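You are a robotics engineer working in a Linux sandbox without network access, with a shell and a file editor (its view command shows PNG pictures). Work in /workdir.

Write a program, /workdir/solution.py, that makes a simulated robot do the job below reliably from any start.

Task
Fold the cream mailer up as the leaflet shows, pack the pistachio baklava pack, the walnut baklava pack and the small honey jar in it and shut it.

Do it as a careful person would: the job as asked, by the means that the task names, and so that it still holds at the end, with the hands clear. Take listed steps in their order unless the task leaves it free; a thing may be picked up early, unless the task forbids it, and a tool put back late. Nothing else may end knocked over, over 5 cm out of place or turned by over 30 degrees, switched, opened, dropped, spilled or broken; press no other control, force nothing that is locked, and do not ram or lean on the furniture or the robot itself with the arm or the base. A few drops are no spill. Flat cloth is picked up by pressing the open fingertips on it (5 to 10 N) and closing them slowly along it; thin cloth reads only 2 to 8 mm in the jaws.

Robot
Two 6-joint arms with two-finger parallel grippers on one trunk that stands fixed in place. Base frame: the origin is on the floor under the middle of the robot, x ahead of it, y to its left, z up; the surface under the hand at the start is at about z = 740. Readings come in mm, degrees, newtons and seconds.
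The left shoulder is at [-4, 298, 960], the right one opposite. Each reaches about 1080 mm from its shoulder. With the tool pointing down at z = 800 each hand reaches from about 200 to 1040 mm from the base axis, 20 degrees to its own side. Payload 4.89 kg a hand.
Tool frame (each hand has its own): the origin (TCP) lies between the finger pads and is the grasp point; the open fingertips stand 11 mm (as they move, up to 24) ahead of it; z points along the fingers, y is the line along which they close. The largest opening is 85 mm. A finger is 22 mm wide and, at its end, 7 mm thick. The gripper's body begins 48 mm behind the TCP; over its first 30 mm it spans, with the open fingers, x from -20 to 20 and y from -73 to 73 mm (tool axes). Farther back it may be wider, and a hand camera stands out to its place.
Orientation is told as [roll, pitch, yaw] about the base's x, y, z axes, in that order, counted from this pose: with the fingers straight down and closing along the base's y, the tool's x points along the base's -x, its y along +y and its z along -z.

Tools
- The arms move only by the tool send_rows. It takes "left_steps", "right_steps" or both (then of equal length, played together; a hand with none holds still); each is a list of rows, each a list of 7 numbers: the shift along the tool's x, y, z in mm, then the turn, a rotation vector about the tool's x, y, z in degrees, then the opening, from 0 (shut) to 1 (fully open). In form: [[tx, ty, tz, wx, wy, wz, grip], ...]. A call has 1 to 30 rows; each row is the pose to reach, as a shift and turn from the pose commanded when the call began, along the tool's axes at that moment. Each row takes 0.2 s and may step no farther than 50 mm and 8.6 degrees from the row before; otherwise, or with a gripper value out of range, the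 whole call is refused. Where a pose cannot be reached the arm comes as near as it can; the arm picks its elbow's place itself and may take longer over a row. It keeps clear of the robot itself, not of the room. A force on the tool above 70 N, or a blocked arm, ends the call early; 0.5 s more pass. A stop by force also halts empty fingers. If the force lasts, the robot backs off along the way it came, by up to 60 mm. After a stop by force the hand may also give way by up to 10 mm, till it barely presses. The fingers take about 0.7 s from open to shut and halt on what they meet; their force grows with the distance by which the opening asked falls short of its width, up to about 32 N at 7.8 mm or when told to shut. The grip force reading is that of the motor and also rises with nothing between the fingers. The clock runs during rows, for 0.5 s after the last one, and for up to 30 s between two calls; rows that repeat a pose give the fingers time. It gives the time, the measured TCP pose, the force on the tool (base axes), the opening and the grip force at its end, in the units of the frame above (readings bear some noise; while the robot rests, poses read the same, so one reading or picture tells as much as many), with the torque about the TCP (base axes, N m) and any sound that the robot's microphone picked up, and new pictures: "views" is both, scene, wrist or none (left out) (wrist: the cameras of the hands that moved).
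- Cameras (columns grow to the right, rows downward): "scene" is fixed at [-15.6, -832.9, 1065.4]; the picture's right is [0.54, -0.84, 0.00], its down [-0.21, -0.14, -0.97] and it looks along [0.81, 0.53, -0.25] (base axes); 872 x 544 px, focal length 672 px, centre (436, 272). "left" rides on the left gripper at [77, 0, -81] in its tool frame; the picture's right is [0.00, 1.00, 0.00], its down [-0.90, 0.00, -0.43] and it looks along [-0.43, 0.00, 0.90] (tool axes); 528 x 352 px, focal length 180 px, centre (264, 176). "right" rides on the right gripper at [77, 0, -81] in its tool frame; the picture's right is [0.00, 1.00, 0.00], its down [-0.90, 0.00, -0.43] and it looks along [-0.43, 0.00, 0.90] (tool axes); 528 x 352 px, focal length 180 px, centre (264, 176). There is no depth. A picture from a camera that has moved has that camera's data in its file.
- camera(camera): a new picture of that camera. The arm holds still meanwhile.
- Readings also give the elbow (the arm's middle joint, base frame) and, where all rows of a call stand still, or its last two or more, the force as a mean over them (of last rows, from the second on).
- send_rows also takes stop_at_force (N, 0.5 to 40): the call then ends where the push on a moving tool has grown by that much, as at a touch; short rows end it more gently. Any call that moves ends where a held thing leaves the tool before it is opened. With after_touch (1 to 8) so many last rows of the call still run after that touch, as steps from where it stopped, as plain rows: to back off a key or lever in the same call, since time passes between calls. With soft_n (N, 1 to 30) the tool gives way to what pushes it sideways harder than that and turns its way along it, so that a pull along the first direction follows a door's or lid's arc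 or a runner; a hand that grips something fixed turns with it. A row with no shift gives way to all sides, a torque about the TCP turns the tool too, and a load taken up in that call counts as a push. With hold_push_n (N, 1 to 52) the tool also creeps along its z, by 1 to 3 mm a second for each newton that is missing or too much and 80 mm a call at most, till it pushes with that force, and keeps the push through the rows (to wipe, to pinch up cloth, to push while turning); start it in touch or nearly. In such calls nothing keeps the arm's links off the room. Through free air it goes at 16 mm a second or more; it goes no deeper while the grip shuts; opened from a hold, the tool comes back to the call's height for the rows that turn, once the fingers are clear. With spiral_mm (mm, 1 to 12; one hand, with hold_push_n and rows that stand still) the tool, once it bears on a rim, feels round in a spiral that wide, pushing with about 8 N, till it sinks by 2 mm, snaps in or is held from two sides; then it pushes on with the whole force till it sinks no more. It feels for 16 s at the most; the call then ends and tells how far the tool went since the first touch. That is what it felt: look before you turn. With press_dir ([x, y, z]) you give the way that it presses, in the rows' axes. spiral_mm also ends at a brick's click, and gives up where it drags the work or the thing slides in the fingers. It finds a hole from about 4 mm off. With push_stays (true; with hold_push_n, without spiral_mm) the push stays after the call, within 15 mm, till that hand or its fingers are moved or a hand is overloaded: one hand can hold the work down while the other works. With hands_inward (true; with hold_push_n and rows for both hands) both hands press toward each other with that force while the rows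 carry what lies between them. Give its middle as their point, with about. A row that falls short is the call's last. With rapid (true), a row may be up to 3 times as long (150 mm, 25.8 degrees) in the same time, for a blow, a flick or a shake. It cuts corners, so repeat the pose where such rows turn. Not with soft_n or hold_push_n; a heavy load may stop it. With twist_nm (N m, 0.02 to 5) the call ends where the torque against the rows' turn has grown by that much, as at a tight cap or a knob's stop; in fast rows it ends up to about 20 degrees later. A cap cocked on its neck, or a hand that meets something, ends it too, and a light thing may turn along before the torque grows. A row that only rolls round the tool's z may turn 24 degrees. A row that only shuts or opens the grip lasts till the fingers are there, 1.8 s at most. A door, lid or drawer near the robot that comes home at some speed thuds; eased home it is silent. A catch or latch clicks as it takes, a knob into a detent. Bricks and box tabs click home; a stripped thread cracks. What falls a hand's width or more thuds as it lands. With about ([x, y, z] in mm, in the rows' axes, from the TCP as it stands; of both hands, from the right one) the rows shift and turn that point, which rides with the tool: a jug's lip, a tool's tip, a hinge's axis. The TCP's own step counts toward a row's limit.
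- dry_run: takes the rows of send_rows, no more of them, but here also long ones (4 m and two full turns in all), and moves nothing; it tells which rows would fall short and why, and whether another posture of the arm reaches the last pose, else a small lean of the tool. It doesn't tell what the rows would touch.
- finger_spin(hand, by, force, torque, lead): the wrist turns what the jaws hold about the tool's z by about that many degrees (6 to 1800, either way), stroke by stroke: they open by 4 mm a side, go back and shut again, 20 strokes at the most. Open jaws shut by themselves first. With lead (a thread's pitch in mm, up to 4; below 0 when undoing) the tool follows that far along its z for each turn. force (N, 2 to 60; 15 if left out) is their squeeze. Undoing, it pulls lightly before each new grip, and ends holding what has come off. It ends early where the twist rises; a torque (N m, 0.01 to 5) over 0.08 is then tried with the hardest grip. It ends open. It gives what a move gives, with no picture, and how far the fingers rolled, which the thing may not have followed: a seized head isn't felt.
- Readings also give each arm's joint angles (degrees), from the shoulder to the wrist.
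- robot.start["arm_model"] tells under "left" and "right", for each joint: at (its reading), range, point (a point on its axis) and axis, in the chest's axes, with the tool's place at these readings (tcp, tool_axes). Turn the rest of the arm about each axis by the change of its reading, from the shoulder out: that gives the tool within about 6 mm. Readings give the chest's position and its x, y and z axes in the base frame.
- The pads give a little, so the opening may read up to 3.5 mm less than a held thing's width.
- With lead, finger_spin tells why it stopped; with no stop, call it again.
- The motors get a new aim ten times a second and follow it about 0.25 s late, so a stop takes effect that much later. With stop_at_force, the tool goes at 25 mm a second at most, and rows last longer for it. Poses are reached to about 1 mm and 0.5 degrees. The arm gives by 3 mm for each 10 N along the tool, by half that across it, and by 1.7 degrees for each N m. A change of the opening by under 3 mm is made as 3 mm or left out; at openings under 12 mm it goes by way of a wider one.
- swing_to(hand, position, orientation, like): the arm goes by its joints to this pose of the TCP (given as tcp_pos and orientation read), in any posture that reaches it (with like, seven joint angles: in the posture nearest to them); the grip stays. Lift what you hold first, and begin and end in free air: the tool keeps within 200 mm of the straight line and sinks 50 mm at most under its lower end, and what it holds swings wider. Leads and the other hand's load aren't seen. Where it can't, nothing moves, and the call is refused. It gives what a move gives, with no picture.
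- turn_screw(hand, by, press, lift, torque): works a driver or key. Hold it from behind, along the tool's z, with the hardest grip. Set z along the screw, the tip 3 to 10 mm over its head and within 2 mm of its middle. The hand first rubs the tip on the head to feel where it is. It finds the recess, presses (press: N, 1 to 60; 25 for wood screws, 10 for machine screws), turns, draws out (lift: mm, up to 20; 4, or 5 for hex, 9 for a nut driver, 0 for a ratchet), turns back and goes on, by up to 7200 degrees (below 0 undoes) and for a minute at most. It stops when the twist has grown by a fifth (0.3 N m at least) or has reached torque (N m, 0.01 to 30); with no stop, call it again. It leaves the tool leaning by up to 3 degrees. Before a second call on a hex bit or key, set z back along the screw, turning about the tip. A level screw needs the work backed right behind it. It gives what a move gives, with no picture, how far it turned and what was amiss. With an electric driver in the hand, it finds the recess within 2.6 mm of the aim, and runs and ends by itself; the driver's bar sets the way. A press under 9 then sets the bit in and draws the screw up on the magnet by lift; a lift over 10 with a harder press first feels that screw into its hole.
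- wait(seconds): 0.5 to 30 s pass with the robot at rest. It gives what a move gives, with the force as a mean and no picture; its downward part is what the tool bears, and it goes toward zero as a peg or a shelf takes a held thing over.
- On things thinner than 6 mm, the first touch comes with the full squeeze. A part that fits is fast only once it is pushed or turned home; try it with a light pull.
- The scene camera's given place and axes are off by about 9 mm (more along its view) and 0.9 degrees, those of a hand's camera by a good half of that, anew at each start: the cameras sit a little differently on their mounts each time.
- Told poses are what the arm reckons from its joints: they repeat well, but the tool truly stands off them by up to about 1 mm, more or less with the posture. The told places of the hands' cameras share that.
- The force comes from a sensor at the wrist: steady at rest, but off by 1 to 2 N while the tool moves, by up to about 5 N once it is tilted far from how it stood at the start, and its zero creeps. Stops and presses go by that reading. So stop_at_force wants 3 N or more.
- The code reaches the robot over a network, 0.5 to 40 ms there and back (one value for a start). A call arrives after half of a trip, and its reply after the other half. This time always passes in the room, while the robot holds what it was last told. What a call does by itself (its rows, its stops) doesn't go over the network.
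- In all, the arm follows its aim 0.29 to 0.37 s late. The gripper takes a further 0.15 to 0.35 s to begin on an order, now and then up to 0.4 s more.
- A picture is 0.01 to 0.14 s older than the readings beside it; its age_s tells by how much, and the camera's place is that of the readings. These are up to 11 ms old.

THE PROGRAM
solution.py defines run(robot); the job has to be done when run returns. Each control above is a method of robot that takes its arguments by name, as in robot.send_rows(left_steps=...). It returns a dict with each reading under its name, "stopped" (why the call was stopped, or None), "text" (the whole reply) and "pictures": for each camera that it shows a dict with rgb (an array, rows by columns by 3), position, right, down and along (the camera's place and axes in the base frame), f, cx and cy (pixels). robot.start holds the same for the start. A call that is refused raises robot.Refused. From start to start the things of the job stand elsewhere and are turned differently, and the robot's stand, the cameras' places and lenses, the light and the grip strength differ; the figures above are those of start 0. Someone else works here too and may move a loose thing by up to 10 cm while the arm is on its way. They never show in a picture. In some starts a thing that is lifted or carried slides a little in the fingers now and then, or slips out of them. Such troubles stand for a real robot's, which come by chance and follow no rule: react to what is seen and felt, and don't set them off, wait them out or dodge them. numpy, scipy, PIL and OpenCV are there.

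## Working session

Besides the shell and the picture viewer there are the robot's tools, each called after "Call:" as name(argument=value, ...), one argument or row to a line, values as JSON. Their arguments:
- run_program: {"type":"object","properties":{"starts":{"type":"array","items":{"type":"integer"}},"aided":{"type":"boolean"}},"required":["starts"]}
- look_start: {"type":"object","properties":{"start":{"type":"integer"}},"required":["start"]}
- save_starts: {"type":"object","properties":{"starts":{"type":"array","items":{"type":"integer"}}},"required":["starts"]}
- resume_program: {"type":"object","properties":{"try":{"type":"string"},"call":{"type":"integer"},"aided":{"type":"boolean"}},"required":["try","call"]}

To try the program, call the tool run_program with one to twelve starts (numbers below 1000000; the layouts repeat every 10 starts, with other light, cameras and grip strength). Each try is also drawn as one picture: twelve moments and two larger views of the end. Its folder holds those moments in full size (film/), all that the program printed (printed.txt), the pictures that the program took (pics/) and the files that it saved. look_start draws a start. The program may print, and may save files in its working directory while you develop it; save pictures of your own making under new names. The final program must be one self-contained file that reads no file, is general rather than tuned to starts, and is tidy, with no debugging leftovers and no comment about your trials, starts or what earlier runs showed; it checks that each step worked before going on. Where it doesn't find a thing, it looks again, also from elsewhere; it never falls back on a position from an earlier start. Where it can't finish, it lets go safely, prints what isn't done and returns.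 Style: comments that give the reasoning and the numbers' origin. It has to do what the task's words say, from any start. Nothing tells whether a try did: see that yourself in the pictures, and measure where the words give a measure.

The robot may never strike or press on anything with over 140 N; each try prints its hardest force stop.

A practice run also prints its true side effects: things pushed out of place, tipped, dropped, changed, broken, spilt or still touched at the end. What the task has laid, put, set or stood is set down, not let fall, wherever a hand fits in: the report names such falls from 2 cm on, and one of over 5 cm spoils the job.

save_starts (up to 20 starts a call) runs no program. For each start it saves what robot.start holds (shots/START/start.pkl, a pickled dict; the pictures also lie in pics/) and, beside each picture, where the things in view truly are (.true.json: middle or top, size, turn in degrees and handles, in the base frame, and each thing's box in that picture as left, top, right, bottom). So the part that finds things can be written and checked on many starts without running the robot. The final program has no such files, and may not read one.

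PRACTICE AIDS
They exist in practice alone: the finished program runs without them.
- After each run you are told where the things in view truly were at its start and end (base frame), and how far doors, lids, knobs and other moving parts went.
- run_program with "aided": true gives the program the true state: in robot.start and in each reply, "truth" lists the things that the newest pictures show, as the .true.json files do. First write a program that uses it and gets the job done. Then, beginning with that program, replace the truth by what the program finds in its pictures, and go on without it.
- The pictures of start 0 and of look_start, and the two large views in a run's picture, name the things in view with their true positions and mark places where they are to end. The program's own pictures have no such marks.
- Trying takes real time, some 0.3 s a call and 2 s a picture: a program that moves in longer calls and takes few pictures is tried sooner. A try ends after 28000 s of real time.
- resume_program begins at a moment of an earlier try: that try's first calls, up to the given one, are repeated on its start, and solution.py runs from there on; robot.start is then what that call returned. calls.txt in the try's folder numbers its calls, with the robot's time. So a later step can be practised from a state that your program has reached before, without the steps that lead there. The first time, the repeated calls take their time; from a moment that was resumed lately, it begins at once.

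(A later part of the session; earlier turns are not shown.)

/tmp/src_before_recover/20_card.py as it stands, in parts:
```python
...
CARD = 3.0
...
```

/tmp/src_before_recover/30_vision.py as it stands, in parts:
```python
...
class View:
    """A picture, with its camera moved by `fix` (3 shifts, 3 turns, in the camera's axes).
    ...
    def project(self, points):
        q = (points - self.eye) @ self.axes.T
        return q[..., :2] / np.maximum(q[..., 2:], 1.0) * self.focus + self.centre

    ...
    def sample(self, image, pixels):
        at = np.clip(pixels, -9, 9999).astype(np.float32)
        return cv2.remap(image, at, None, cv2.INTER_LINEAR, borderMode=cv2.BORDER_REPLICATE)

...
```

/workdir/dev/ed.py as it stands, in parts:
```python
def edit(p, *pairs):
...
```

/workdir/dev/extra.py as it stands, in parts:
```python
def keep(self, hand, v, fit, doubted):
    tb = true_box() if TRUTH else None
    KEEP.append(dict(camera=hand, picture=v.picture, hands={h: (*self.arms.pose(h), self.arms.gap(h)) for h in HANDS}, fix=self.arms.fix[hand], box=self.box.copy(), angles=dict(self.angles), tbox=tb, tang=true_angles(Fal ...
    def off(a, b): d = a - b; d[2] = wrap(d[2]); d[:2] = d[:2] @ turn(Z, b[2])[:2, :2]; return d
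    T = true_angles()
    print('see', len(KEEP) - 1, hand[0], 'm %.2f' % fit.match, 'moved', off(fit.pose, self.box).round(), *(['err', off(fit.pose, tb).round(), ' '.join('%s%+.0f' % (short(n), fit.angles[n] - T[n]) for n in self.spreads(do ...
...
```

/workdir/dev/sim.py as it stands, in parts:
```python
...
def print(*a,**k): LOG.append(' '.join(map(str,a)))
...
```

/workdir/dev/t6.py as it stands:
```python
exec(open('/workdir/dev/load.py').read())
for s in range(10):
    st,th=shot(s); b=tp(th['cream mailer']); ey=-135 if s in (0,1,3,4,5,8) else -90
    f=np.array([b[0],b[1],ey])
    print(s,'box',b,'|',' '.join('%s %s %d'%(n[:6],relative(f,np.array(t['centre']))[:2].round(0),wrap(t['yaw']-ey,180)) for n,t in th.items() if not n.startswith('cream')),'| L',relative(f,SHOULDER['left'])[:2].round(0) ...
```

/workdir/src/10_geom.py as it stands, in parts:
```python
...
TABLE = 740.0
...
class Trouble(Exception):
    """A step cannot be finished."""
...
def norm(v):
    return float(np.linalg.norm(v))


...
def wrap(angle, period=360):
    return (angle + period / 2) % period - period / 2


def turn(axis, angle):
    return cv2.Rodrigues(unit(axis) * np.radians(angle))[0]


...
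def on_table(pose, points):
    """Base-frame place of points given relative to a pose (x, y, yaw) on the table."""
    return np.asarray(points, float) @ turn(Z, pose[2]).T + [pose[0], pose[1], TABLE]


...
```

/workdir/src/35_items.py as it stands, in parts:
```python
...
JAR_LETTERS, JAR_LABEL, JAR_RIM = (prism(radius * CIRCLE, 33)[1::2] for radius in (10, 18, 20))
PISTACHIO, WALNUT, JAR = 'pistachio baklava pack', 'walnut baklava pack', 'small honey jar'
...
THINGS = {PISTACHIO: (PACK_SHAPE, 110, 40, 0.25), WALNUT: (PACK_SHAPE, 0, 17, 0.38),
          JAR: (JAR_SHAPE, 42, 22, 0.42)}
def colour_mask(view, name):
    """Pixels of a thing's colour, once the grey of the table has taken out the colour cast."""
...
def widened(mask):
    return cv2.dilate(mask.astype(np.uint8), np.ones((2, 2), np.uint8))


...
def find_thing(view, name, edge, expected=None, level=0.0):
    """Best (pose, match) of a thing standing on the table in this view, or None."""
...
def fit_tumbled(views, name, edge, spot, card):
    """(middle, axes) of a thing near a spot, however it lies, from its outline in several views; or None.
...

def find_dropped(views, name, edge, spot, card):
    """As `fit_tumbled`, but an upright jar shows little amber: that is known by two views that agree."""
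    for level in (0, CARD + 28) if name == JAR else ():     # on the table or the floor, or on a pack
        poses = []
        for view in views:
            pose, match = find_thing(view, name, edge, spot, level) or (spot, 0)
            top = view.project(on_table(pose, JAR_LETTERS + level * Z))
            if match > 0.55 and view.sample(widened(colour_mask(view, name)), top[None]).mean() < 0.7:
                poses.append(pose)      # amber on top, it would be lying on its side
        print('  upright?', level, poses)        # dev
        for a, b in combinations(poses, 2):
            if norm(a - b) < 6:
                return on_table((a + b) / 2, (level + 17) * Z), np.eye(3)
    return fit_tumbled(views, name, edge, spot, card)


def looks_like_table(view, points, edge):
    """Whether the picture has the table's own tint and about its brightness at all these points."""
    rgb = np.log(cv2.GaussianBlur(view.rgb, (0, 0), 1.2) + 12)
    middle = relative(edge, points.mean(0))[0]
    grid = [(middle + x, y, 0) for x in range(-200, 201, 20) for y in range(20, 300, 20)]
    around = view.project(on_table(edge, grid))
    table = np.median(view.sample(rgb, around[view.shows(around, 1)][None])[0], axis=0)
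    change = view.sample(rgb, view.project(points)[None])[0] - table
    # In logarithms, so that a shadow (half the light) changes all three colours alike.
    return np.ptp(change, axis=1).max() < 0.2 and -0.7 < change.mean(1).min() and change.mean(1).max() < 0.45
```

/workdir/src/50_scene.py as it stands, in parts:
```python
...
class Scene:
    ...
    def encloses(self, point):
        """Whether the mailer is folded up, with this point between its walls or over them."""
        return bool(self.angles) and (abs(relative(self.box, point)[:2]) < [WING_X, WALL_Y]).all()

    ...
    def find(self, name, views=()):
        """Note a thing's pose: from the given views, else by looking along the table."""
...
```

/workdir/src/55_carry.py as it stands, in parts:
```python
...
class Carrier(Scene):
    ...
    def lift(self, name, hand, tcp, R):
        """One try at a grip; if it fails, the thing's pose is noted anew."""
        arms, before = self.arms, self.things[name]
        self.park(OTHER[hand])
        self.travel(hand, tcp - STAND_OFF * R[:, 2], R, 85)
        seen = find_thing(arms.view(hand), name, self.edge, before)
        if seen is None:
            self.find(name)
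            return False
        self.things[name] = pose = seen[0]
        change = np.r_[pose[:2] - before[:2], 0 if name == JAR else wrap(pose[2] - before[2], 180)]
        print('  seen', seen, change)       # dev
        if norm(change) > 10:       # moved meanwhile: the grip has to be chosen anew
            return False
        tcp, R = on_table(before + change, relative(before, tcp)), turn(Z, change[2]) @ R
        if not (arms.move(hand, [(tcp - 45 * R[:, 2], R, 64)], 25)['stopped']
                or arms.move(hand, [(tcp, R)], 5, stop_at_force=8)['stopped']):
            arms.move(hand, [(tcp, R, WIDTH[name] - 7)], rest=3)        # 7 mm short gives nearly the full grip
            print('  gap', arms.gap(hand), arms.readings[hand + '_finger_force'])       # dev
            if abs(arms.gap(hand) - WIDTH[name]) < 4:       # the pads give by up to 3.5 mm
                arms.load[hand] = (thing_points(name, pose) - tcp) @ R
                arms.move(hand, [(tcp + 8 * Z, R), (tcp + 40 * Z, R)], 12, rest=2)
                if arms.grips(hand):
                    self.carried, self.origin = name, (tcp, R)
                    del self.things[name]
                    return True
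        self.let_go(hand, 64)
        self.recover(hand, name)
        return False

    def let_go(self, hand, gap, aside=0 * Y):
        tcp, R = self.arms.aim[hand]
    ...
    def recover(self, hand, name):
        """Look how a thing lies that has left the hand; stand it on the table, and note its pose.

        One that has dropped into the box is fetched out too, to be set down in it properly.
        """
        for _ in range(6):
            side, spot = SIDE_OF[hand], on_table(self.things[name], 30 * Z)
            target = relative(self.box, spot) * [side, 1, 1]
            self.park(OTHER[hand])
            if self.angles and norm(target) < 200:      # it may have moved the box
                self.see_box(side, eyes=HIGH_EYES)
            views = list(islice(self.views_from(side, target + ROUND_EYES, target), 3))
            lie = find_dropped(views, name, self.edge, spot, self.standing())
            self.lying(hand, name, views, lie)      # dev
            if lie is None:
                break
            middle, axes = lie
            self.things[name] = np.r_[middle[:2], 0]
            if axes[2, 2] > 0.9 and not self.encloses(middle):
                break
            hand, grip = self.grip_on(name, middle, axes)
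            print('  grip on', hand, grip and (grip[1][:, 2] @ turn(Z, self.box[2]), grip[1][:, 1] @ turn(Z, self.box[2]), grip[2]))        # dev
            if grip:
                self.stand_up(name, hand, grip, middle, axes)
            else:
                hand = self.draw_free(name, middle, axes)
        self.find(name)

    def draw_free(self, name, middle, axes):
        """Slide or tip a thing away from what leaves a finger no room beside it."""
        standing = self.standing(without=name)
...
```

```bash
cd /workdir && cat src/50_scene.py
```

```text
# ---------------------------------------------------------------- knowing the scene, getting about

def panel_points(corners):
    low, high = corners.min(0), corners.max(0)
    grid = np.stack(np.meshgrid(*(np.arange(a + 5, b, 10) for a, b in zip(low, high))), -1).reshape(-1, 2)
    points = np.vstack([corners, along_outline(corners, 6)[0], grid[depth_in(corners, grid) > 3]])
    return np.c_[points, np.full(len(points), CARD / 2)]


PANEL_POINTS = {name: panel_points(panel[3]) for name, panel in PANELS.items()}


def card_points(angles):
    frames = placed(angles)
    return np.vstack([points @ frames[name][0].T + frames[name][1] for name, points in PANEL_POINTS.items()])


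def thing_points(name, pose):
    shape = THINGS[name][0]
    rim = along_outline(convex(shape[:, :2]), 8)[0]
    return on_table(pose, prism(np.vstack([rim, rim / 2]), shape[:, 2].max()))


def robot_points(hand, pose, gap):
    """Points on a hand and on the skin of its wrist and forearm."""
    ball = np.vstack([np.eye(3), -np.eye(3), BOX_CORNERS / np.sqrt(3)])
    skin = arm_points(hand, *pose)[2:, None] + (ARM_RADIUS - 10) * ball
    return np.vstack([hand_points(*pose, gap), skin.reshape(-1, 3)])


def arm_room(hand, pose, obstacles):
    return min(obstacles.query(arm_points(hand, *pose), distance_upper_bound=200)[0].min(), 200) - ARM_RADIUS


# (up, back toward the shoulder), shortest first; the upright lid is 230 mm high.
DETOURS = ((0, 0), (50, 0), (30, 60), (110, 30), (60, 140), (190, 70), (150, 200), (280, 130))
LIFTS = (0, 20, 42, 55, 75, 100, 140, 190, 240)       # for a load; 42 takes it over a wall

# Camera places in the box frame, from which the floor, the walls and the lid all show.
EYES = np.array([(140, -195, 225), (90, -170, 300), (180, -170, 230), (60, -240, 240)], float)
HIGH_EYES = np.array([(25, -115, 300), (50, -140, 330), (90, -170, 300)], float)     # to see what is in it
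# Far apart, to tell how a dropped thing lies; from that thing, and the later ones are spares.
ROUND_EYES = np.array([(-110, -70, 270), (110, -70, 270), (0, -130, 240), (-90, -160, 290), (90, -160, 290),
                       (0, -240, 250)], float)


def looking(hand, target, distance, tilt, spin):
    """Hand pose that has a point in the part of the picture that the fingers leave free."""
    toward = unit([-0.27, 0, 1])
    while True:
        tcp = target + 250 * Z
        for _ in range(3):
            R = with_spin(hand, tcp, leaning(target - SHOULDER[hand], tilt), spin)
            tcp = target - R @ (CAMERA_MOUNT + distance * toward)
        if stretch(hand, tcp, R) < FULL_STRETCH - 30 or tilt > 55:
            return tcp, R
        tilt += 4


class Scene:
    """What is known of the table, the mailer and the things, and how the hands get about in it."""

    def __init__(self, robot):
        self.arms = Arms(robot)
        self.box = None         # the mailer's pose
        self.angles = {}        # its creases; none listed lie flat
        self.edge = None        # a pose on the table's edge
        self.things = {}        # name: pose, on the table or in the box, unless it is in a hand
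        self.surveyed = []      # views of the table before anything was moved
        self.holder = None      # the side whose hand is pinning the card down
        self.home = dict(self.arms.aim)

    def in_base(self, side, tcp, R, box=None):
        """Base-frame pose of a right-hand pose in the box frame, mirrored to `side`."""
        box = self.box if box is None else box
        tcp, R = mirrored(side, tcp, R)
        return on_table(box, tcp), turn(Z, box[2]) @ R

    def standing(self, card=None, without=None):
        """Points on the things and on the mailer (or on `card` in its stead)."""
        if card is None:
            card = [] if self.box is None else on_table(self.box, card_points(self.angles))
        return np.vstack([np.reshape(card, (-1, 3))] + [thing_points(name, pose) for name, pose in self.things.items()
                                                        if name != without])

    def encloses(self, point):
        """Whether the mailer is folded up, with this point between its walls or over them."""
        return bool(self.angles) and (abs(relative(self.box, point)[:2]) < [WING_X, WALL_Y]).all()

    def straying(self, hand, pose, anywhere=False):
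        """How far the forearm swings out beyond where it began.

        As a rule that only counts where furniture may stand: beside the table and off the robot's base.
        """
        start, now = (arm_points(hand, *p)[9:] - SHOULDER[hand] for p in (self.home[hand], pose))
        outward = unit(np.cross(Z, start[0])) * np.sign(SHOULDER[hand][1])
        counts = np.linalg.norm(now[:, :2], axis=1) > 250
        if self.edge is not None:
            counts &= relative(self.edge, now + SHOULDER[hand])[:, 1] < 0
        return (now[counts | anywhere] @ outward).max(initial=0)

    def clearance(self, hand, pose, gap, obstacles):
        """Room round the hand, its load and its arm at a pose; below 0 where the arm cannot reach it."""
        points, rooms = hand_points(*pose, gap), [arm_room(hand, pose, obstacles)]
        if self.arms.load[hand] is not None:
            load = pose[0] + self.arms.load[hand] @ pose[1].T
            points = np.vstack([points, load])
            rooms.append(obstacles.query(load)[0].min() + 8)        # a load may pass closer than a hand
        over = points[:, 2] - TABLE
        if self.edge is not None:
            over = np.maximum(over, -relative(self.edge, points)[:, 1])
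        return min(*rooms, distance_to_hand(obstacles.data, *pose, gap), over.min(), 4 * spare_reach(hand, *pose))

    def obstacles(self, hand):
        """What a hand has to keep clear of now."""
        other = OTHER[hand]
        arm = robot_points(other, self.arms.pose(other), self.arms.opening[other])
        return cKDTree(np.vstack([self.standing(), arm]))

    def free_way(self, hand, tcp, R, gap):
        """Corners of the shortest of some detours to a pose that keeps the hand clear."""
        arms, obstacles = self.arms, self.obstacles(hand)
        start, end = arms.aim[hand], (tcp, R)
        gaps = {arms.opening[hand], gap}
        allowed = max(self.straying(hand, pose, anywhere=True) for pose in (start, end)) + 32

        def room(pose):
            return min(allowed - self.straying(hand, pose), *(self.clearance(hand, pose, g, obstacles) for g in gaps))

        def eased(pose, up, back):
            homeward = unit((SHOULDER[hand] - pose[0]) * [1, 1, 0])
            return pose[0] + up * Z + back * homeward, pose[1]

        ends = [(pose[0], room(pose) - 2) for pose in (start, end)]

        def wanted(pose):       # either end may be tight, but the way has to widen from there
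            return min(25, *(tight + 0.2 * norm(pose[0] - place) for place, tight in ends))

        low = arms.load[hand] is not None and self.low_way(hand, end, lambda pose: room(pose) - wanted(pose))
        if low:
            return low
        options = []
        for (at_start, at_end), (up, back) in product(product((1, 0), repeat=2), DETOURS):
            corners = [eased(start, up, back * at_start), eased(end, up, back * at_end), end] if up else [end]
            poses = [p for a, b in zip([start] + corners, corners) for p in blend(hand, a, b, 18)]
            rooms = np.array([room(pose) for pose in poses])
            if rooms.min() >= min(2, *map(last, ends)):
                options.append(((rooms - [wanted(pose) for pose in poses]).min(), corners))
                if options[-1][0] >= 0:
                    break
        if not options:
            raise Trouble(f'the {hand} hand finds no free way')
        return [(*corner, gap) for corner in max(options, key=first)[1]]

    def low_way(self, hand, end, slack):
        """Poses that keep a load low and well inside the table's edge, so that a slip does no harm.

        Each of some routes is raised just where `slack` is wanting; the least risky one is taken.
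        """
        start, load = self.arms.aim[hand], self.arms.load[hand]
        rise = max(end[0][2] - start[0][2], 0)
        foot = end[0] - rise * Z, end[1]
        line = foot[0] - start[0]
        across = np.cross(Z, line) / max(norm(line), 1)
        routes = [[start, foot]] + [[start, (start[0] + share * line + bow * across, end[1]), foot]
                                    for share, bow in product((0.35, 0.7), (0, 60, -60, 130, -130, 220, -220))]
        options = []
        for corners in routes:
            poses = [p for a, b in zip(corners, corners[1:]) for p in blend(hand, a, b, 25)]
            lifts = []
            for tcp, R in poses[:-1]:
                lifts.append(next((up for up in LIFTS if slack((tcp + up * Z, R)) >= 0), None))
                if lifts[-1] is None:
                    break
            else:
                run = np.cumsum([norm(a[0] - b[0]) for a, b in zip([start] + poses, poses)])
                lifts = (np.r_[lifts, rise] - abs(run[:, None] - run)).max(1)      # ramps of 45 degrees
                poses = [(tcp + up * Z, R) for (tcp, R), up in zip(poses, lifts)]
                places = np.array([relative(self.edge, tcp + R @ load.mean(0)) for tcp, R in poses])
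                # What falls may tumble about as far as it fell.
                risk = (places[:, 2] / 60) ** 2 + (np.maximum(places[:, 2] - places[:, 1], 0) / 30) ** 2
                options.append((risk.sum(), poses + [end]))
        return next((poses for _, poses in sorted(options, key=first) if min(map(slack, poses)) > -3), None)

    def travel(self, hand, tcp, R, gap):
        """Take a hand to a pose, or as far as it gets before it loses its load."""
        for _ in range(3):
            self.arms.fly(hand, self.free_way(hand, tcp, R, gap), rest=2)
            if norm(self.arms.pose(hand)[0] - tcp) < 3 or self.arms.has_lost(hand):
                return
        raise Trouble(f'the {hand} hand does not get where it should')

    def work(self, side, poses, gap=0, stride=12.0, **options):
        """Lead a hand through right-hand poses in the box frame, mirrored to its `side`."""
        return self.arms.move(HAND_OF[side], [(*self.in_base(side, *p[:2]), p[2] if len(p) > 2 else gap)
                                              for p in poses], stride, **options)

    def approach(self, side, pose, offset, gap=0):
        """Travel to a stand-off `offset` (box frame) from a pose."""
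        self.travel(HAND_OF[side], *self.in_base(side, pose[0] + offset, pose[1]), gap)

    def leave(self, side, offset):
        self.arms.shift(HAND_OF[side], turn(Z, self.box[2]) @ (np.array(offset) * [side, 1, 1]))

    def hold(self, side, pose, newtons):
        """Bear on the card with shut fingers; tells whether they got there without meeting anything."""
        self.approach(side, pose, -120 * pose[1][:, 2])
        self.work(side, [(pose[0] + Z, pose[1])], stride=5, stop_at_force=8)
        self.holder = side
        arrived = norm(self.arms.pose(HAND_OF[side])[0] - self.in_base(side, *pose)[0]) < 8
        if arrived:
            self.arms.press(HAND_OF[side], newtons)
        return arrived

    def release(self):
        """Take the holding hand's load off straight up, so as not to drag the card, then back out."""
        if self.holder is not None:
            hand, self.holder = HAND_OF[self.holder], None
            tcp, R = self.arms.aim[hand]
            self.arms.fly(hand, [(tcp + k * Z, R) for k in (3, 6, 10)] + [(tcp + 20 * Z - 110 * R[:, 2], R)], 30)

    def parking(self, hand):
        """A pose out of the other hand's way: high up and drawn back from the box toward the shoulder."""
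        work = self.home[hand][0] if self.box is None else self.box
        toward = np.r_[work[:2] - SHOULDER[hand][:2], 0]
        tcp = SHOULDER[hand] + np.clip(norm(toward) - 250, 350, 440) * unit(toward) + 70 * Z
        return tcp, with_spin(hand, tcp, leaning(toward, 10), 0)

    def park(self, hand):
        self.travel(hand, *self.parking(hand), 85)

    def surroundings(self, card=None, without=None):
        """For each hand, what it has to keep clear of once the other one is parked or holds the card."""
        standing = self.standing(card, without)
        rests = {hand: self.arms.aim[hand] if SIDE_OF[hand] == self.holder else self.parking(hand) for hand in HANDS}
        return {OTHER[hand]: cKDTree(np.vstack([standing, robot_points(hand, rests[hand], 85)])) for hand in HANDS}

    def look_at(self, spot, distance):
        """A view of a spot from the nearer hand, unless only the other one gets there without straying."""
        obstacles, options = self.surroundings(), []
        for hand, more, spin in product(HANDS, (0, 80), (0, 60, -60)):
            pose = looking(hand, spot, distance + more, 15, spin)
            if self.clearance(hand, pose, 85, obstacles[hand]) > 30:
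                options.append(((self.straying(hand, pose) > 15, hand != self.near_hand(spot), more), hand, pose))
        if not options:
            return []
        _, hand, pose = min(options, key=first)
        self.park(OTHER[hand])
        self.arms.fly(hand, self.free_way(hand, *pose, 85), rest=2)
        return [self.arms.view(hand)]

    def spreads(self, doubted=()):
        """The creases that are free to move, and by how much they may fall short of what is noted."""
        rolled = [s for s in HAND_OF if self.angles.get(('inner', s), 0) > 70]
        locked = [(name, s) for s in rolled for name in ('outer', 'top', 'inner', 'front ear', 'back ear')]
        locked += ['back', 'front'] if len(rolled) == 2 else []
        return {name: max(angle + 10, 30) if name in doubted else 8 for name, angle in self.angles.items()
                if name in doubted or name not in locked}

    def views_from(self, side, eyes, target):
        """Views of a target from those camera places (box frame, mirrored to `side`) that a hand gets to."""
        hand = HAND_OF[side]
        for eye in eyes:
            R = axes_from(target - eye, -Z) @ turn(Y, 18)
            pose = self.in_base(side, eye - R @ CAMERA_MOUNT, R)
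            if self.clearance(hand, pose, 85, self.obstacles(hand)) >= 15 and abs(spin_of(hand, *pose)) <= 170:
                self.travel(hand, *pose, 85)
                yield self.arms.view(hand)

    def see_box(self, side, *doubted, eyes=EYES):
        """Look at the partly folded mailer from a front corner; note its pose and its folds."""
        for view in self.views_from(side, eyes, np.array([20, 10, 35])):
            fit = fit_mailer(view, self.box, self.angles, self.spreads(doubted))
            self.keep(HAND_OF[side], view, fit, doubted)     # dev
            if fit.match > 1.7 * BY_CHANCE:
                self.box, self.angles = fit.pose, dict(fit.angles)
                return view
        raise Trouble('the mailer is lost from sight')

    def near_hand(self, point):
        return min(HANDS, key=lambda hand: norm(point[:2] - SHOULDER[hand][:2]))

    # ------------------------------------------------------------ the first survey

    def spot_blank(self):
        """A rough pose of the flat blank: from the pictures at hand, else by looking about."""
        pictures = self.arms.robot.start['pictures']
        found = [search_blank(self.arms.view(camera, pictures[camera]))
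                 for camera in (*HANDS, 'scene') if camera in pictures]
        spots = [np.array([x, y, TABLE]) for x in (700, 900) for y in (0, -350, 350)]
        while True:
            for pose, _ in found:
                # Clutter matches up to 0.47, so it takes one good view or two that agree.
                if sum(match for other, match in found if norm(apart(pose, other) * [1, 1, 6]) < 90) > 0.55:
                    return pose
            if not spots:
                raise Trouble('the flat mailer is not to be seen')
            found += map(search_blank, self.look_at(spots.pop(0), 430))

    def see_blank(self, hand, distance=380, spin=0):
        """Look at the flat blank and note its pose; gives the view."""
        # A camera that is not yet trued up may be 15 mm off, so that less of the rim agrees.
        enough = 0.4 if self.arms.fix[hand].any() else 0.15
        for attempt in range(4):
            middle = on_table(self.box, 60 * Y)
            self.travel(hand, *looking(hand, middle, distance + 25 * attempt, 0, spin - 30 * attempt), 85)
            view = self.arms.view(hand)
            fit = fit_blank(view, self.box)
            if fit[1] < 0.6:
                fit = max(fit, fit_blank(view, search_blank(view)[0]), key=last)
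            if fit[1] > enough:
                self.box = fit[0]
                return view
        raise Trouble('the flat mailer is lost from sight')

    def survey(self):
        """Find the blank, true both hand cameras up on it, then find the edge and the things."""
        self.box = self.spot_blank()
        near = self.near_hand(self.box)
        seen = self.surveyed
        for hand in (OTHER[near], near):
            self.park(OTHER[hand])
            for _ in range(3):      # views that disagree mean that the blank was moved meanwhile
                views, poses = [], []
                for distance, spin in ((340, -65), (400, 0), (340, 65)):
                    views.append(self.see_blank(hand, distance, spin))
                    poses.append(self.box)
                fix, pose, misfit = calibrate(views, poses)
                if misfit < 0.45:       # pixels; a blank that lies still fits to about 0.2
                    break
            else:
                raise Trouble(f'the {hand} camera gives no steady view of the mailer')
            self.arms.fix[hand], self.box = fix, pose
            seen += views
        self.edge = find_table_edge(seen, self.box)
        if self.edge is None:
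            raise Trouble("the table's edge is not to be seen")
        for name in THINGS:
            self.find(name, seen)

    def find(self, name, views=()):
        """Note a thing's pose: from the given views, else by looking along the table."""
        here = relative(self.edge, on_table(self.box, np.zeros(3)))[0]
        likely = 1 if name == JAR else -1
        spots = [on_table(self.edge, [here + side * x, y, 0])
                 for x, y in ((300, 150), (330, 330), (480, 150)) for side in (likely, -likely)]
        expected = self.things.pop(name, None)
        if expected is not None:
            spots.insert(0, on_table(expected, np.zeros(3)))
        while True:
            fits = [f for f in (find_thing(view, name, self.edge, expected) for view in views) if f]
            if fits:
                self.things[name] = max(fits, key=last)[0]
                return self.things[name]
            if not spots:
                raise Trouble(f'the {name} is not to be seen')
            views = self.look_at(spots.pop(0), 330)
```

```bash
cd /workdir && cat /tmp/t6.py; cat dev/load.py
```

```text
exec(open('/workdir/dev/load.py').read())
from itertools import groupby
np.set_printoptions(precision=2)
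for run in sys.argv[1:]:
  K=[k for k in pickle.load(open(f'/workdir/runs/{run}/keep.pkl','rb'))]
  for key,G in groupby(K,lambda k:tuple(k['spot']) if 'lying' in k else None):
    if key is None: continue
    G=list(G); k=G[0]; n=k['lying']; t=k['things'][n]
    r=find_dropped([View(k['camera'],k['picture'],k['hands'],k['fix']) for k in G],n,k['edge'],k['spot'],on_table(k['box'],card_points(UPRIGHT)))
    print(run,n[:4],None if r is None else (r[0]-t['centre'],'tilt %.0f'%np.degrees(np.arccos(r[1][2,2]))),'true',t.get('tilt'))
import glob,pickle,json,sys,time
exec(''.join(open(f).read() for f in sorted(glob.glob('/workdir/src/*.py'))))
np.set_printoptions(precision=1,suppress=True,linewidth=170)
def shot(s):
    th={}
    for f in glob.glob(f'/workdir/shots/{s}/pics/*.true.json'):
        for t in json.load(open(f))['things']: th[t['name']]=t
    return pickle.load(open(f'/workdir/shots/{s}/start.pkl','rb')),th
def tp(t): return np.array([*t['centre'][:2],t['yaw']])
def dp(a,b): d=np.array(a,float)-b; d[2]=wrap(d[2]); return d
def hands_of(st): return {h:(np.array(st[h+'_tcp_pos']),Rotation.from_euler('xyz',st[h+'_orientation'],degrees=True).as_matrix()@TOOL_DOWN,st[h+'_finger_gap']) for h in HANDS}
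from PIL import Image
def run_state(run): return eval(open(f'/workdir/runs/{run}/marks.txt').readlines()[-1].split('|')[2])
def run_view(f,fix=None,gap=85):
    d=json.load(open(f.replace('.png','.json'))); cam=f.split('_')[-1][:-4]
    d=d.get('camera',d) if not 'position' in d else d
    pic={k:np.array(d[k],float) for k in ('position','right','down','along')}; pic.update({k:d[k] for k in ('f','cx','cy')}); pic['rgb']=np.array(Image.open(f).convert('RGB'))
    hands={}
    if cam!='scene':
        a=np.radians(25.6); x=-np.cos(a)*pic['down']-np.sin(a)*pic['along']; R=axes_from(-np.sin(a)*pic['down']+np.cos(a)*pic['along'],x); hands[cam]=(pic['position']-R@CAMERA_MOUNT,R,gap)
    return View(cam,pic,hands,np.zeros(6) if fix is None else np.array(fix[cam]))
```

```bash
cd /workdir && cat > /tmp/t7.py <<'E'
exec(open('/workdir/dev/load.py').read())
from itertools import groupby
np.set_printoptions(precision=1)
for run in sys.argv[1:]:
  K=[k for k in pickle.load(open(f'/workdir/runs/{run}/keep.pkl','rb'))]
  for key,G in groupby(K,lambda k:tuple(k['spot']) if 'lying' in k else None):
    if key is None: continue
    G=list(G); k=G[0]; n=k['lying']; t=k['things'][n]
    if n==JAR: continue
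    V=[View(k['camera'],k['picture'],k['hands'],k['fix']) for k in G]
    print(run,n[:4],'true z %.0f tilt'%(t['centre'][2]-TABLE),t.get('tilt'))
    for level in (0,31):
        F=[find_thing(v,n,k['edge'],k['spot'],level) for v in V]
        print('    ',level,[None if f is None else ('%.2f'%f[1],np.r_[f[0][:2]-t['centre'][:2],wrap(f[0][2]-t['yaw'],180)]) for f in F])
E
python3 /tmp/t7.py 091_start54 094_start54 098_start59 099_start59 | sed 's/array//g'
```

```text
091_start54 pist true z 44 tilt 45
     0 [('0.80', ([ -0.2, -14.9,  29.7])), ('0.80', ([  8.5,  15.3, -51. ])), None]
     31 [None, None, None]
091_start54 pist true z 14 tilt 0
     0 [('0.90', ([-0.1, -0.9,  0.7])), ('0.90', ([ 1.2, -0.2,  0.8])), ('0.92', ([ 0.8, -0.1, -1.5]))]
     31 [None, None, None]
091_start54 waln true z 45 tilt 0
     0 [('0.84', ([  7.8, -15. ,   2.7])), ('0.80', ([ 9.1,  9.9, -2.5])), ('0.81', ([19. , -5.8,  3.5]))]
     31 [('0.93', ([ 0.7, -1.1,  0.8])), ('0.96', ([0.8, 0.3, 0.8])), ('0.93', ([ 1.7, -0.7, -0.3]))]
091_start54 waln true z 14 tilt 0
     0 [('0.92', ([-0.5, -1.1,  0.5])), ('0.90', ([ 1.1, -0.6,  2. ])), ('0.93', ([ 0.3,  0.1, -1. ]))]
     31 [None, None, None]
094_start54 pist true z 25 tilt 90
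     0 [('0.82', ([ 2.5, -7.2, -8. ])), None, None]
     31 [None, None, None]
094_start54 pist true z 25 tilt 90
     0 [('0.82', ([ 2.8, -6.8, -8.2])), ('0.81', ([7.1, 4.6, 9. ])), None]
     31 [None, None, None]
094_start54 pist true z 14 tilt 0
     0 [('0.91', ([-0.9, -0.7, -0.3])), ('0.89', ([ 0.7, -1.1,  3.5])), ('0.93', ([ 1. , -0. , -1.7]))]
     31 [None, None, None]
094_start54 pist true z 14 tilt 180
     0 [('0.87', ([-0.9, -4.1,  2.2])), ('0.93', ([ 0.3, -0.3,  0. ])), ('0.94', ([ 1.5,  0. , -1.5]))]
     31 [None, None, None]
094_start54 waln true z 45 tilt 0
     0 [('0.85', ([  4.1, -16.3,  -0.7])), ('0.79', ([9.3, 9.7, 0. ])), ('0.81', ([22. , -5.8,  1.5]))]
     31 [('0.91', ([ 0.6, -1.6,  0. ])), ('0.98', ([ 0.8, -0.2,  1.6])), ('0.92', ([ 8.2, -2.4, -1.5]))]
094_start54 waln true z 14 tilt 0
     0 [('0.92', ([-0.7, -1.4,  0. ])), ('0.89', ([ 1.1, -1.4,  3. ])), ('0.93', ([-0.8, -0.3, -1.5]))]
     31 [None, None, None]
094_start54 waln true z 69 tilt 33
     0 [None, None, None]
     31 [('0.85', ([  8.4,  -9. , -18. ])), None, ('0.81', ([ 10.7,  -2.3, -10.9]))]
094_start54 waln true z 14 tilt 0
     0 [('0.90', ([-0.1,  0.8,  2. ])), ('0.90', ([0.6, 0.2, 2. ])), ('0.94', ([1.5, 0.1, 0.5]))]
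     31 [None, None, None]
098_start59 pist true z 17 tilt 0
     0 [None, ('0.90', ([ 1.6, -4. , -0.5])), ('0.80', ([17.8, -2. ,  0.7]))]
     31 [None, None, None]
098_start59 pist true z 17 tilt 0
     0 [('0.85', ([-0.4,  2. ,  2.7])), ('0.79', ([20.7, -0.7,  3. ])), None]
     31 [None, None, None]
098_start59 pist true z 17 tilt 0
     0 [('0.90', ([ 2.5, -0.2,  3. ])), ('0.90', ([10.1, -1.9, -0.7])), ('0.87', ([10. ,  1.6,  1.5]))]
     31 [None, None, None]
099_start59 pist true z 14 tilt 0
     0 [('0.89', ([-0.1, -0.7,  3.5])), ('0.86', ([-2.1, -1.4, -4.3])), ('0.91', ([-0.2, -0.6, -1. ]))]
     31 [None, None, None]
099_start59 waln true z 17 tilt 0
     0 [('0.92', ([-0.7,  2. , -3.5])), ('0.91', ([-0.6, -5.5, -0.5])), ('0.82', ([ 1.4,  0.3, -0.5]))]
     31 [None, None, None]
099_start59 waln true z 14 tilt 0
     0 [('0.86', ([-2.5, -1.6,  2. ])), ('0.87', ([-0.6, -2.6, -2.5])), ('0.91', ([ 0.7, -1.1, -1.2]))]
     31 [None, None, None]
```

```bash
cd /workdir && python3 - <<'E'
exec(open('dev/ed.py').read())
edit('src/35_items.py',
(('def find_dropped','def looks_like_table'),'''def find_dropped(views, name, edge, spot, card):
    """As `fit_tumbled`, unless two views agree that the thing is upright: a jar then shows too little amber."""
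    for level in (0, CARD + 28):        # on the table or the floor, or on a pack
        poses = []
        for view in views:
            pose, match = find_thing(view, name, edge, spot, level) or (spot, 0)
            top = view.project(on_table(pose, JAR_LETTERS + level * Z))
            on_side = name == JAR and view.sample(widened(colour_mask(view, name)), top[None]).mean() > 0.7
            if match > (0.55 if name == JAR else 0.85) and not on_side:
                poses.append(pose)
        print('  upright?', level, poses)        # dev
        for a, b in combinations(poses, 2):
            if norm((a - b)[:2]) < 6:
                return np.r_[(a + b)[:2] / 2, TABLE + level + THINGS[name][0][:, 2].mean()], turn(Z, a[2])
    return fit_tumbled(views, name, edge, spot, card)


'''))
edit('src/55_carry.py',
('''        One that has dropped into the box is fetched out too, to be set down in it properly.
''','''        A pack is fetched out of the box, to be laid in properly. The jar goes in last, so it may
        stay wherever it stands on the box's floor; the answer tells whether it does.
'''),
('''            if axes[2, 2] > 0.9 and not self.encloses(middle):
                break
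''','''            if axes[2, 2] > 0.9 and not self.encloses(middle):
                break
            if axes[2, 2] > 0.9 and name == JAR and middle[2] < TABLE + 25:
                return True
'''),
('''                hand = self.draw_free(name, middle, axes)
        self.find(name)
''','''                hand = self.draw_free(name, middle, axes)
        if self.encloses(on_table(self.find(name), np.zeros(3))):
            raise Trouble(f'the {name} lies amiss in the box')
        return False
'''))
edit('src/60_job.py',
('''        self.recover(hand, name)
        return False

    def nudge''','''        return self.recover(hand, name)

    def nudge'''))
E
python3 /tmp/t6.py 091_start54 094_start54 095_start54 096_start59 098_start59 099_start59| grep -v "upright?\|tumbled" | awk '!s[$0]++' | head -50
```

```text
091_start54 pist (array([-1.73,  1.14, -0.58]), 'tilt 45') true 45
091_start54 pist (array([ 0.59, -0.54,  0.  ]), 'tilt 0') true 0
091_start54 waln (array([ 0.75, -0.41,  0.  ]), 'tilt 0') true 0
091_start54 waln (array([ 0.27, -0.86,  0.  ]), 'tilt 0') true 0
091_start54 smal (array([ 0.09, -0.83,  0.5 ]), 'tilt 0') true 0
094_start54 pist (array([ 0.36, -1.29,  0.12]), 'tilt 91') true 90
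094_start54 pist (array([ 1.88,  0.02, -0.19]), 'tilt 92') true 90
094_start54 pist (array([-0.09, -0.92,  0.  ]), 'tilt 0') true 0
094_start54 pist (array([-0.27, -2.23,  0.  ]), 'tilt 0') true 180
094_start54 waln (array([ 0.69, -0.91,  0.  ]), 'tilt 0') true 0
094_start54 waln (array([ 0.19, -1.38,  0.  ]), 'tilt 0') true 0
094_start54 waln (array([ 0.64,  0.61, -0.46]), 'tilt 33') true 33
094_start54 waln (array([0.25, 0.47, 0.  ]), 'tilt 0') true 0
094_start54 smal (array([ 0.31, -1.26, -1.28]), 'tilt 89') true 89
094_start54 smal (array([-0.03, -0.11, -0.45]), 'tilt 90') true 89
094_start54 smal (array([-0.35,  0.3 , -0.51]), 'tilt 90') true 89
095_start54 smal (array([-0.42, -1.4 , -0.98]), 'tilt 89') true 89
095_start54 smal (array([-0.35, -1.49,  0.5 ]), 'tilt 0') true 0
095_start54 smal (array([-0.57,  2.73,  3.02]), 'tilt 89') true 90
095_start54 smal (array([-0.57, -0.64,  0.5 ]), 'tilt 0') true 0
096_start59 smal (array([-1.63,  0.01,  0.5 ]), 'tilt 0') true 0
096_start59 smal (array([-3.  ,  0.04,  1.4 ]), 'tilt 86') true 89
098_start59 pist (array([-7.35,  0.28,  7.48]), 'tilt 26') true 0
098_start59 pist (array([-9.06, -3.56, 11.83]), 'tilt 49') true 0
098_start59 pist (array([10.07, -0.13, -3.  ]), 'tilt 0') true 0
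099_start59 pist (array([-1.07, -1.02,  0.  ]), 'tilt 0') true 0
099_start59 waln (array([-2.68,  0.55,  1.08]), 'tilt 5') true 0
099_start59 waln (array([-1.57, -2.14,  0.  ]), 'tilt 0') true 0
099_start59 smal (array([-2.58, -0.38,  0.5 ]), 'tilt 0') true 0
099_start59 smal (array([-0.24, -1.71,  0.5 ]), 'tilt 0') true 0
099_start59 smal (array([-1.86, -1.12,  0.5 ]), 'tilt 0') true 0
099_start59 smal (array([-1.85, -0.37, -2.5 ]), 'tilt 0') true 0
099_start59 smal (array([-0.57, -0.73, -2.5 ]), 'tilt 0') true 0
099_start59 smal (array([-0.49, -0.98, -2.5 ]), 'tilt 0') true 0
099_start59 smal (array([-0.92, -0.7 , -2.5 ]), 'tilt 0') true 0
099_start59 smal (array([-0.61, -0.66, -2.5 ]), 'tilt 0') true 0
099_start59 smal (array([-0.76, -0.52, -2.5 ]), 'tilt 0') true 0
099_start59 smal (array([-0.98,  0.11, -2.5 ]), 'tilt 0') true 0
099_start59 smal (array([-1.16, -0.17, -2.5 ]), 'tilt 0') true 0
099_start59 smal (array([-1.22, -0.53, -2.5 ]), 'tilt 0') true 0
099_start59 smal (array([-1.19, -0.41, -2.5 ]), 'tilt 0') true 0
099_start59 smal (array([-1.2 , -1.42, -2.5 ]), 'tilt 0') true 0
099_start59 smal (array([-0.78, -0.85, -2.5 ]), 'tilt 0') true 0
099_start59 smal (array([-1.13, -1.12, -2.5 ]), 'tilt 0') true 0
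```

```bash
cd /workdir && for i in 0 1 2 3 4 5 6 7 8 9; do echo $i; done | OMP_NUM_THREADS=1 xargs -P 2 -n 1 python3 dev/sim.py 2>&1 | cut -c1-160 | tail -40
```

```text
1 ok cpu 29 plan 1.6 side 1 fold [ 627. -282. -135.] pack 116.0 30 draws 0 {'reach': 9, 'spin': 38, 'q5': (12, 'shut/lower_lid/leave_wing'), 'q6': 26, 'stray': 
      pr~(-257,71) h40 d169 n27 | wr~(-172,171) h60 d148 n31 | pr>(362,-76) h83 d98 n17 | wr>(437,-185) h83 d116 n20 | sr>(282,-219) h83 d66 n17
0 ok cpu 31 plan 1.7 side 1 fold [ 626. -283. -135.] pack 116.0 30 draws 1 {'reach': 6, 'spin': 37, 'q5': (12, 'shut/lower_lid/leave_wing'), 'q6': 26, 'stray': 
      pr~(-311,-62) h40 d76 n28 | wr~(-316,62) h60 d171 n32 | pr>(361,-77) h83 d98 n17 | wr>(437,-185) h83 d116 n20 | sr>(247,-200) h83 d65 n17
2 ok cpu 28 plan 1.5 side -1 fold [694. 137. -90.] pack 101.0 0 draws 0 {'reach': 33, 'spin': 40, 'q5': 25, 'q6': 37, 'stray': -143, 'arm-arm': 42, 'arm-hand': 
      pl~(178,-110) h40 d80 n30 | sl~(-330,272) h40 d72 n29 | pl>(-293,-7) h83 d92 n13 | wl>(452,89) h83 d92 n21 | sl>(432,-24) h83 d76 n17
3 ok cpu 32 plan 1.6 side 1 fold [ 625. -284. -135.] pack 116.0 30 draws 1 {'reach': 16, 'spin': 37, 'q5': (11, 'shut/lower_lid/leave_wing'), 'q6': 26, 'stray':
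      pr~(-446,59) h40 d125 n32 | wr~(-316,144) h59 d171 n32 | pr>(362,-74) h83 d98 n17 | wr>(438,-183) h83 d116 n21 | sr>(262,-166) h83 d102 n32
4 ok cpu 35 plan 1.9 side 1 fold [ 625. -285. -135.] pack 116.0 30 draws 0 {'reach': 11, 'spin': 37, 'q5': (11, 'shut/lower_lid/leave_wing'), 'q6': 26, 'stray':
      pr~(-240,-87) h60 d106 n31 | wr~(-324,25) h40 d232 n38 | sr~(271,208) h40 d92 n7 | pr>(367,-145) h83 d98 n18 | wr>(502,-153) h83 d116 n22 | sr>(246,-164) 
5 ok cpu 34 plan 1.8 side 1 fold [ 637. -272. -135.] pack 116.0 30 draws 0 {'reach': 16, 'spin': 37, 'q5': (11, 'shut/lower_lid/leave_wing'), 'q6': 25, 'stray':
      pr~(-271,-218) h60 d72 n33 | wr~(-272,-100) h60 d177 n35 | pr>(425,-86) h83 d98 n21 | wr>(502,-194) h83 d116 n25 | sr>(289,-96) h83 d122 n29
6 ok cpu 24 plan 1.7 side -1 fold [694. 158. -90.] pack 101.0 0 draws 0 {'reach': 33, 'spin': 38, 'q5': 27, 'q6': 38, 'stray': -167, 'arm-arm': 42, 'arm-hand': 
      sl~(-351,188) h40 d71 n6 | pl>(519,94) h83 d92 n25 | wl>(415,39) h83 d66 n25 | sl>(-313,-27) h83 d73 n16
7 ok cpu 31 plan 2.2 side -1 fold [643. 199. -90.] pack 101.0 0 draws 0 {'reach': 18, 'spin': 35, 'q5': 21, 'q6': 41, 'stray': -55, 'arm-arm': 42, 'arm-hand': 5
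      pl>(375,21) h95 d92 n18 | wl>(413,183) h83 d92 n20 | sl>(-248,27) h83 d82 n14
8 ok cpu 35 plan 1.7 side 1 fold [ 629. -280. -135.] pack 116.0 30 draws 0 {'reach': 9, 'spin': 38, 'q5': (12, 'shut/lower_lid/leave_wing'), 'q6': 26, 'stray': 
      pr~(-320,51) h40 d111 n29 | wr~(-191,200) h60 d252 n31 | pr>(322,-142) h83 d98 n16 | wr>(459,-110) h83 d116 n21 | sr>(315,0) h83 d122 n16
9 ok cpu 32 plan 2.7 side -1 fold [643. 251. -90.] pack 102.0 0 draws 0 {'reach': 24, 'spin': 31, 'q5': 19, 'q6': 43, 'stray': -14, 'arm-arm': 42, 'arm-hand': 4
      sl~(-272,-52) h40 d71 n6 | pl>(239,211) h83 d75 n25 | wl>(305,17) h83 d53 n15 | sl>(-332,-29) h83 d72 n18
```

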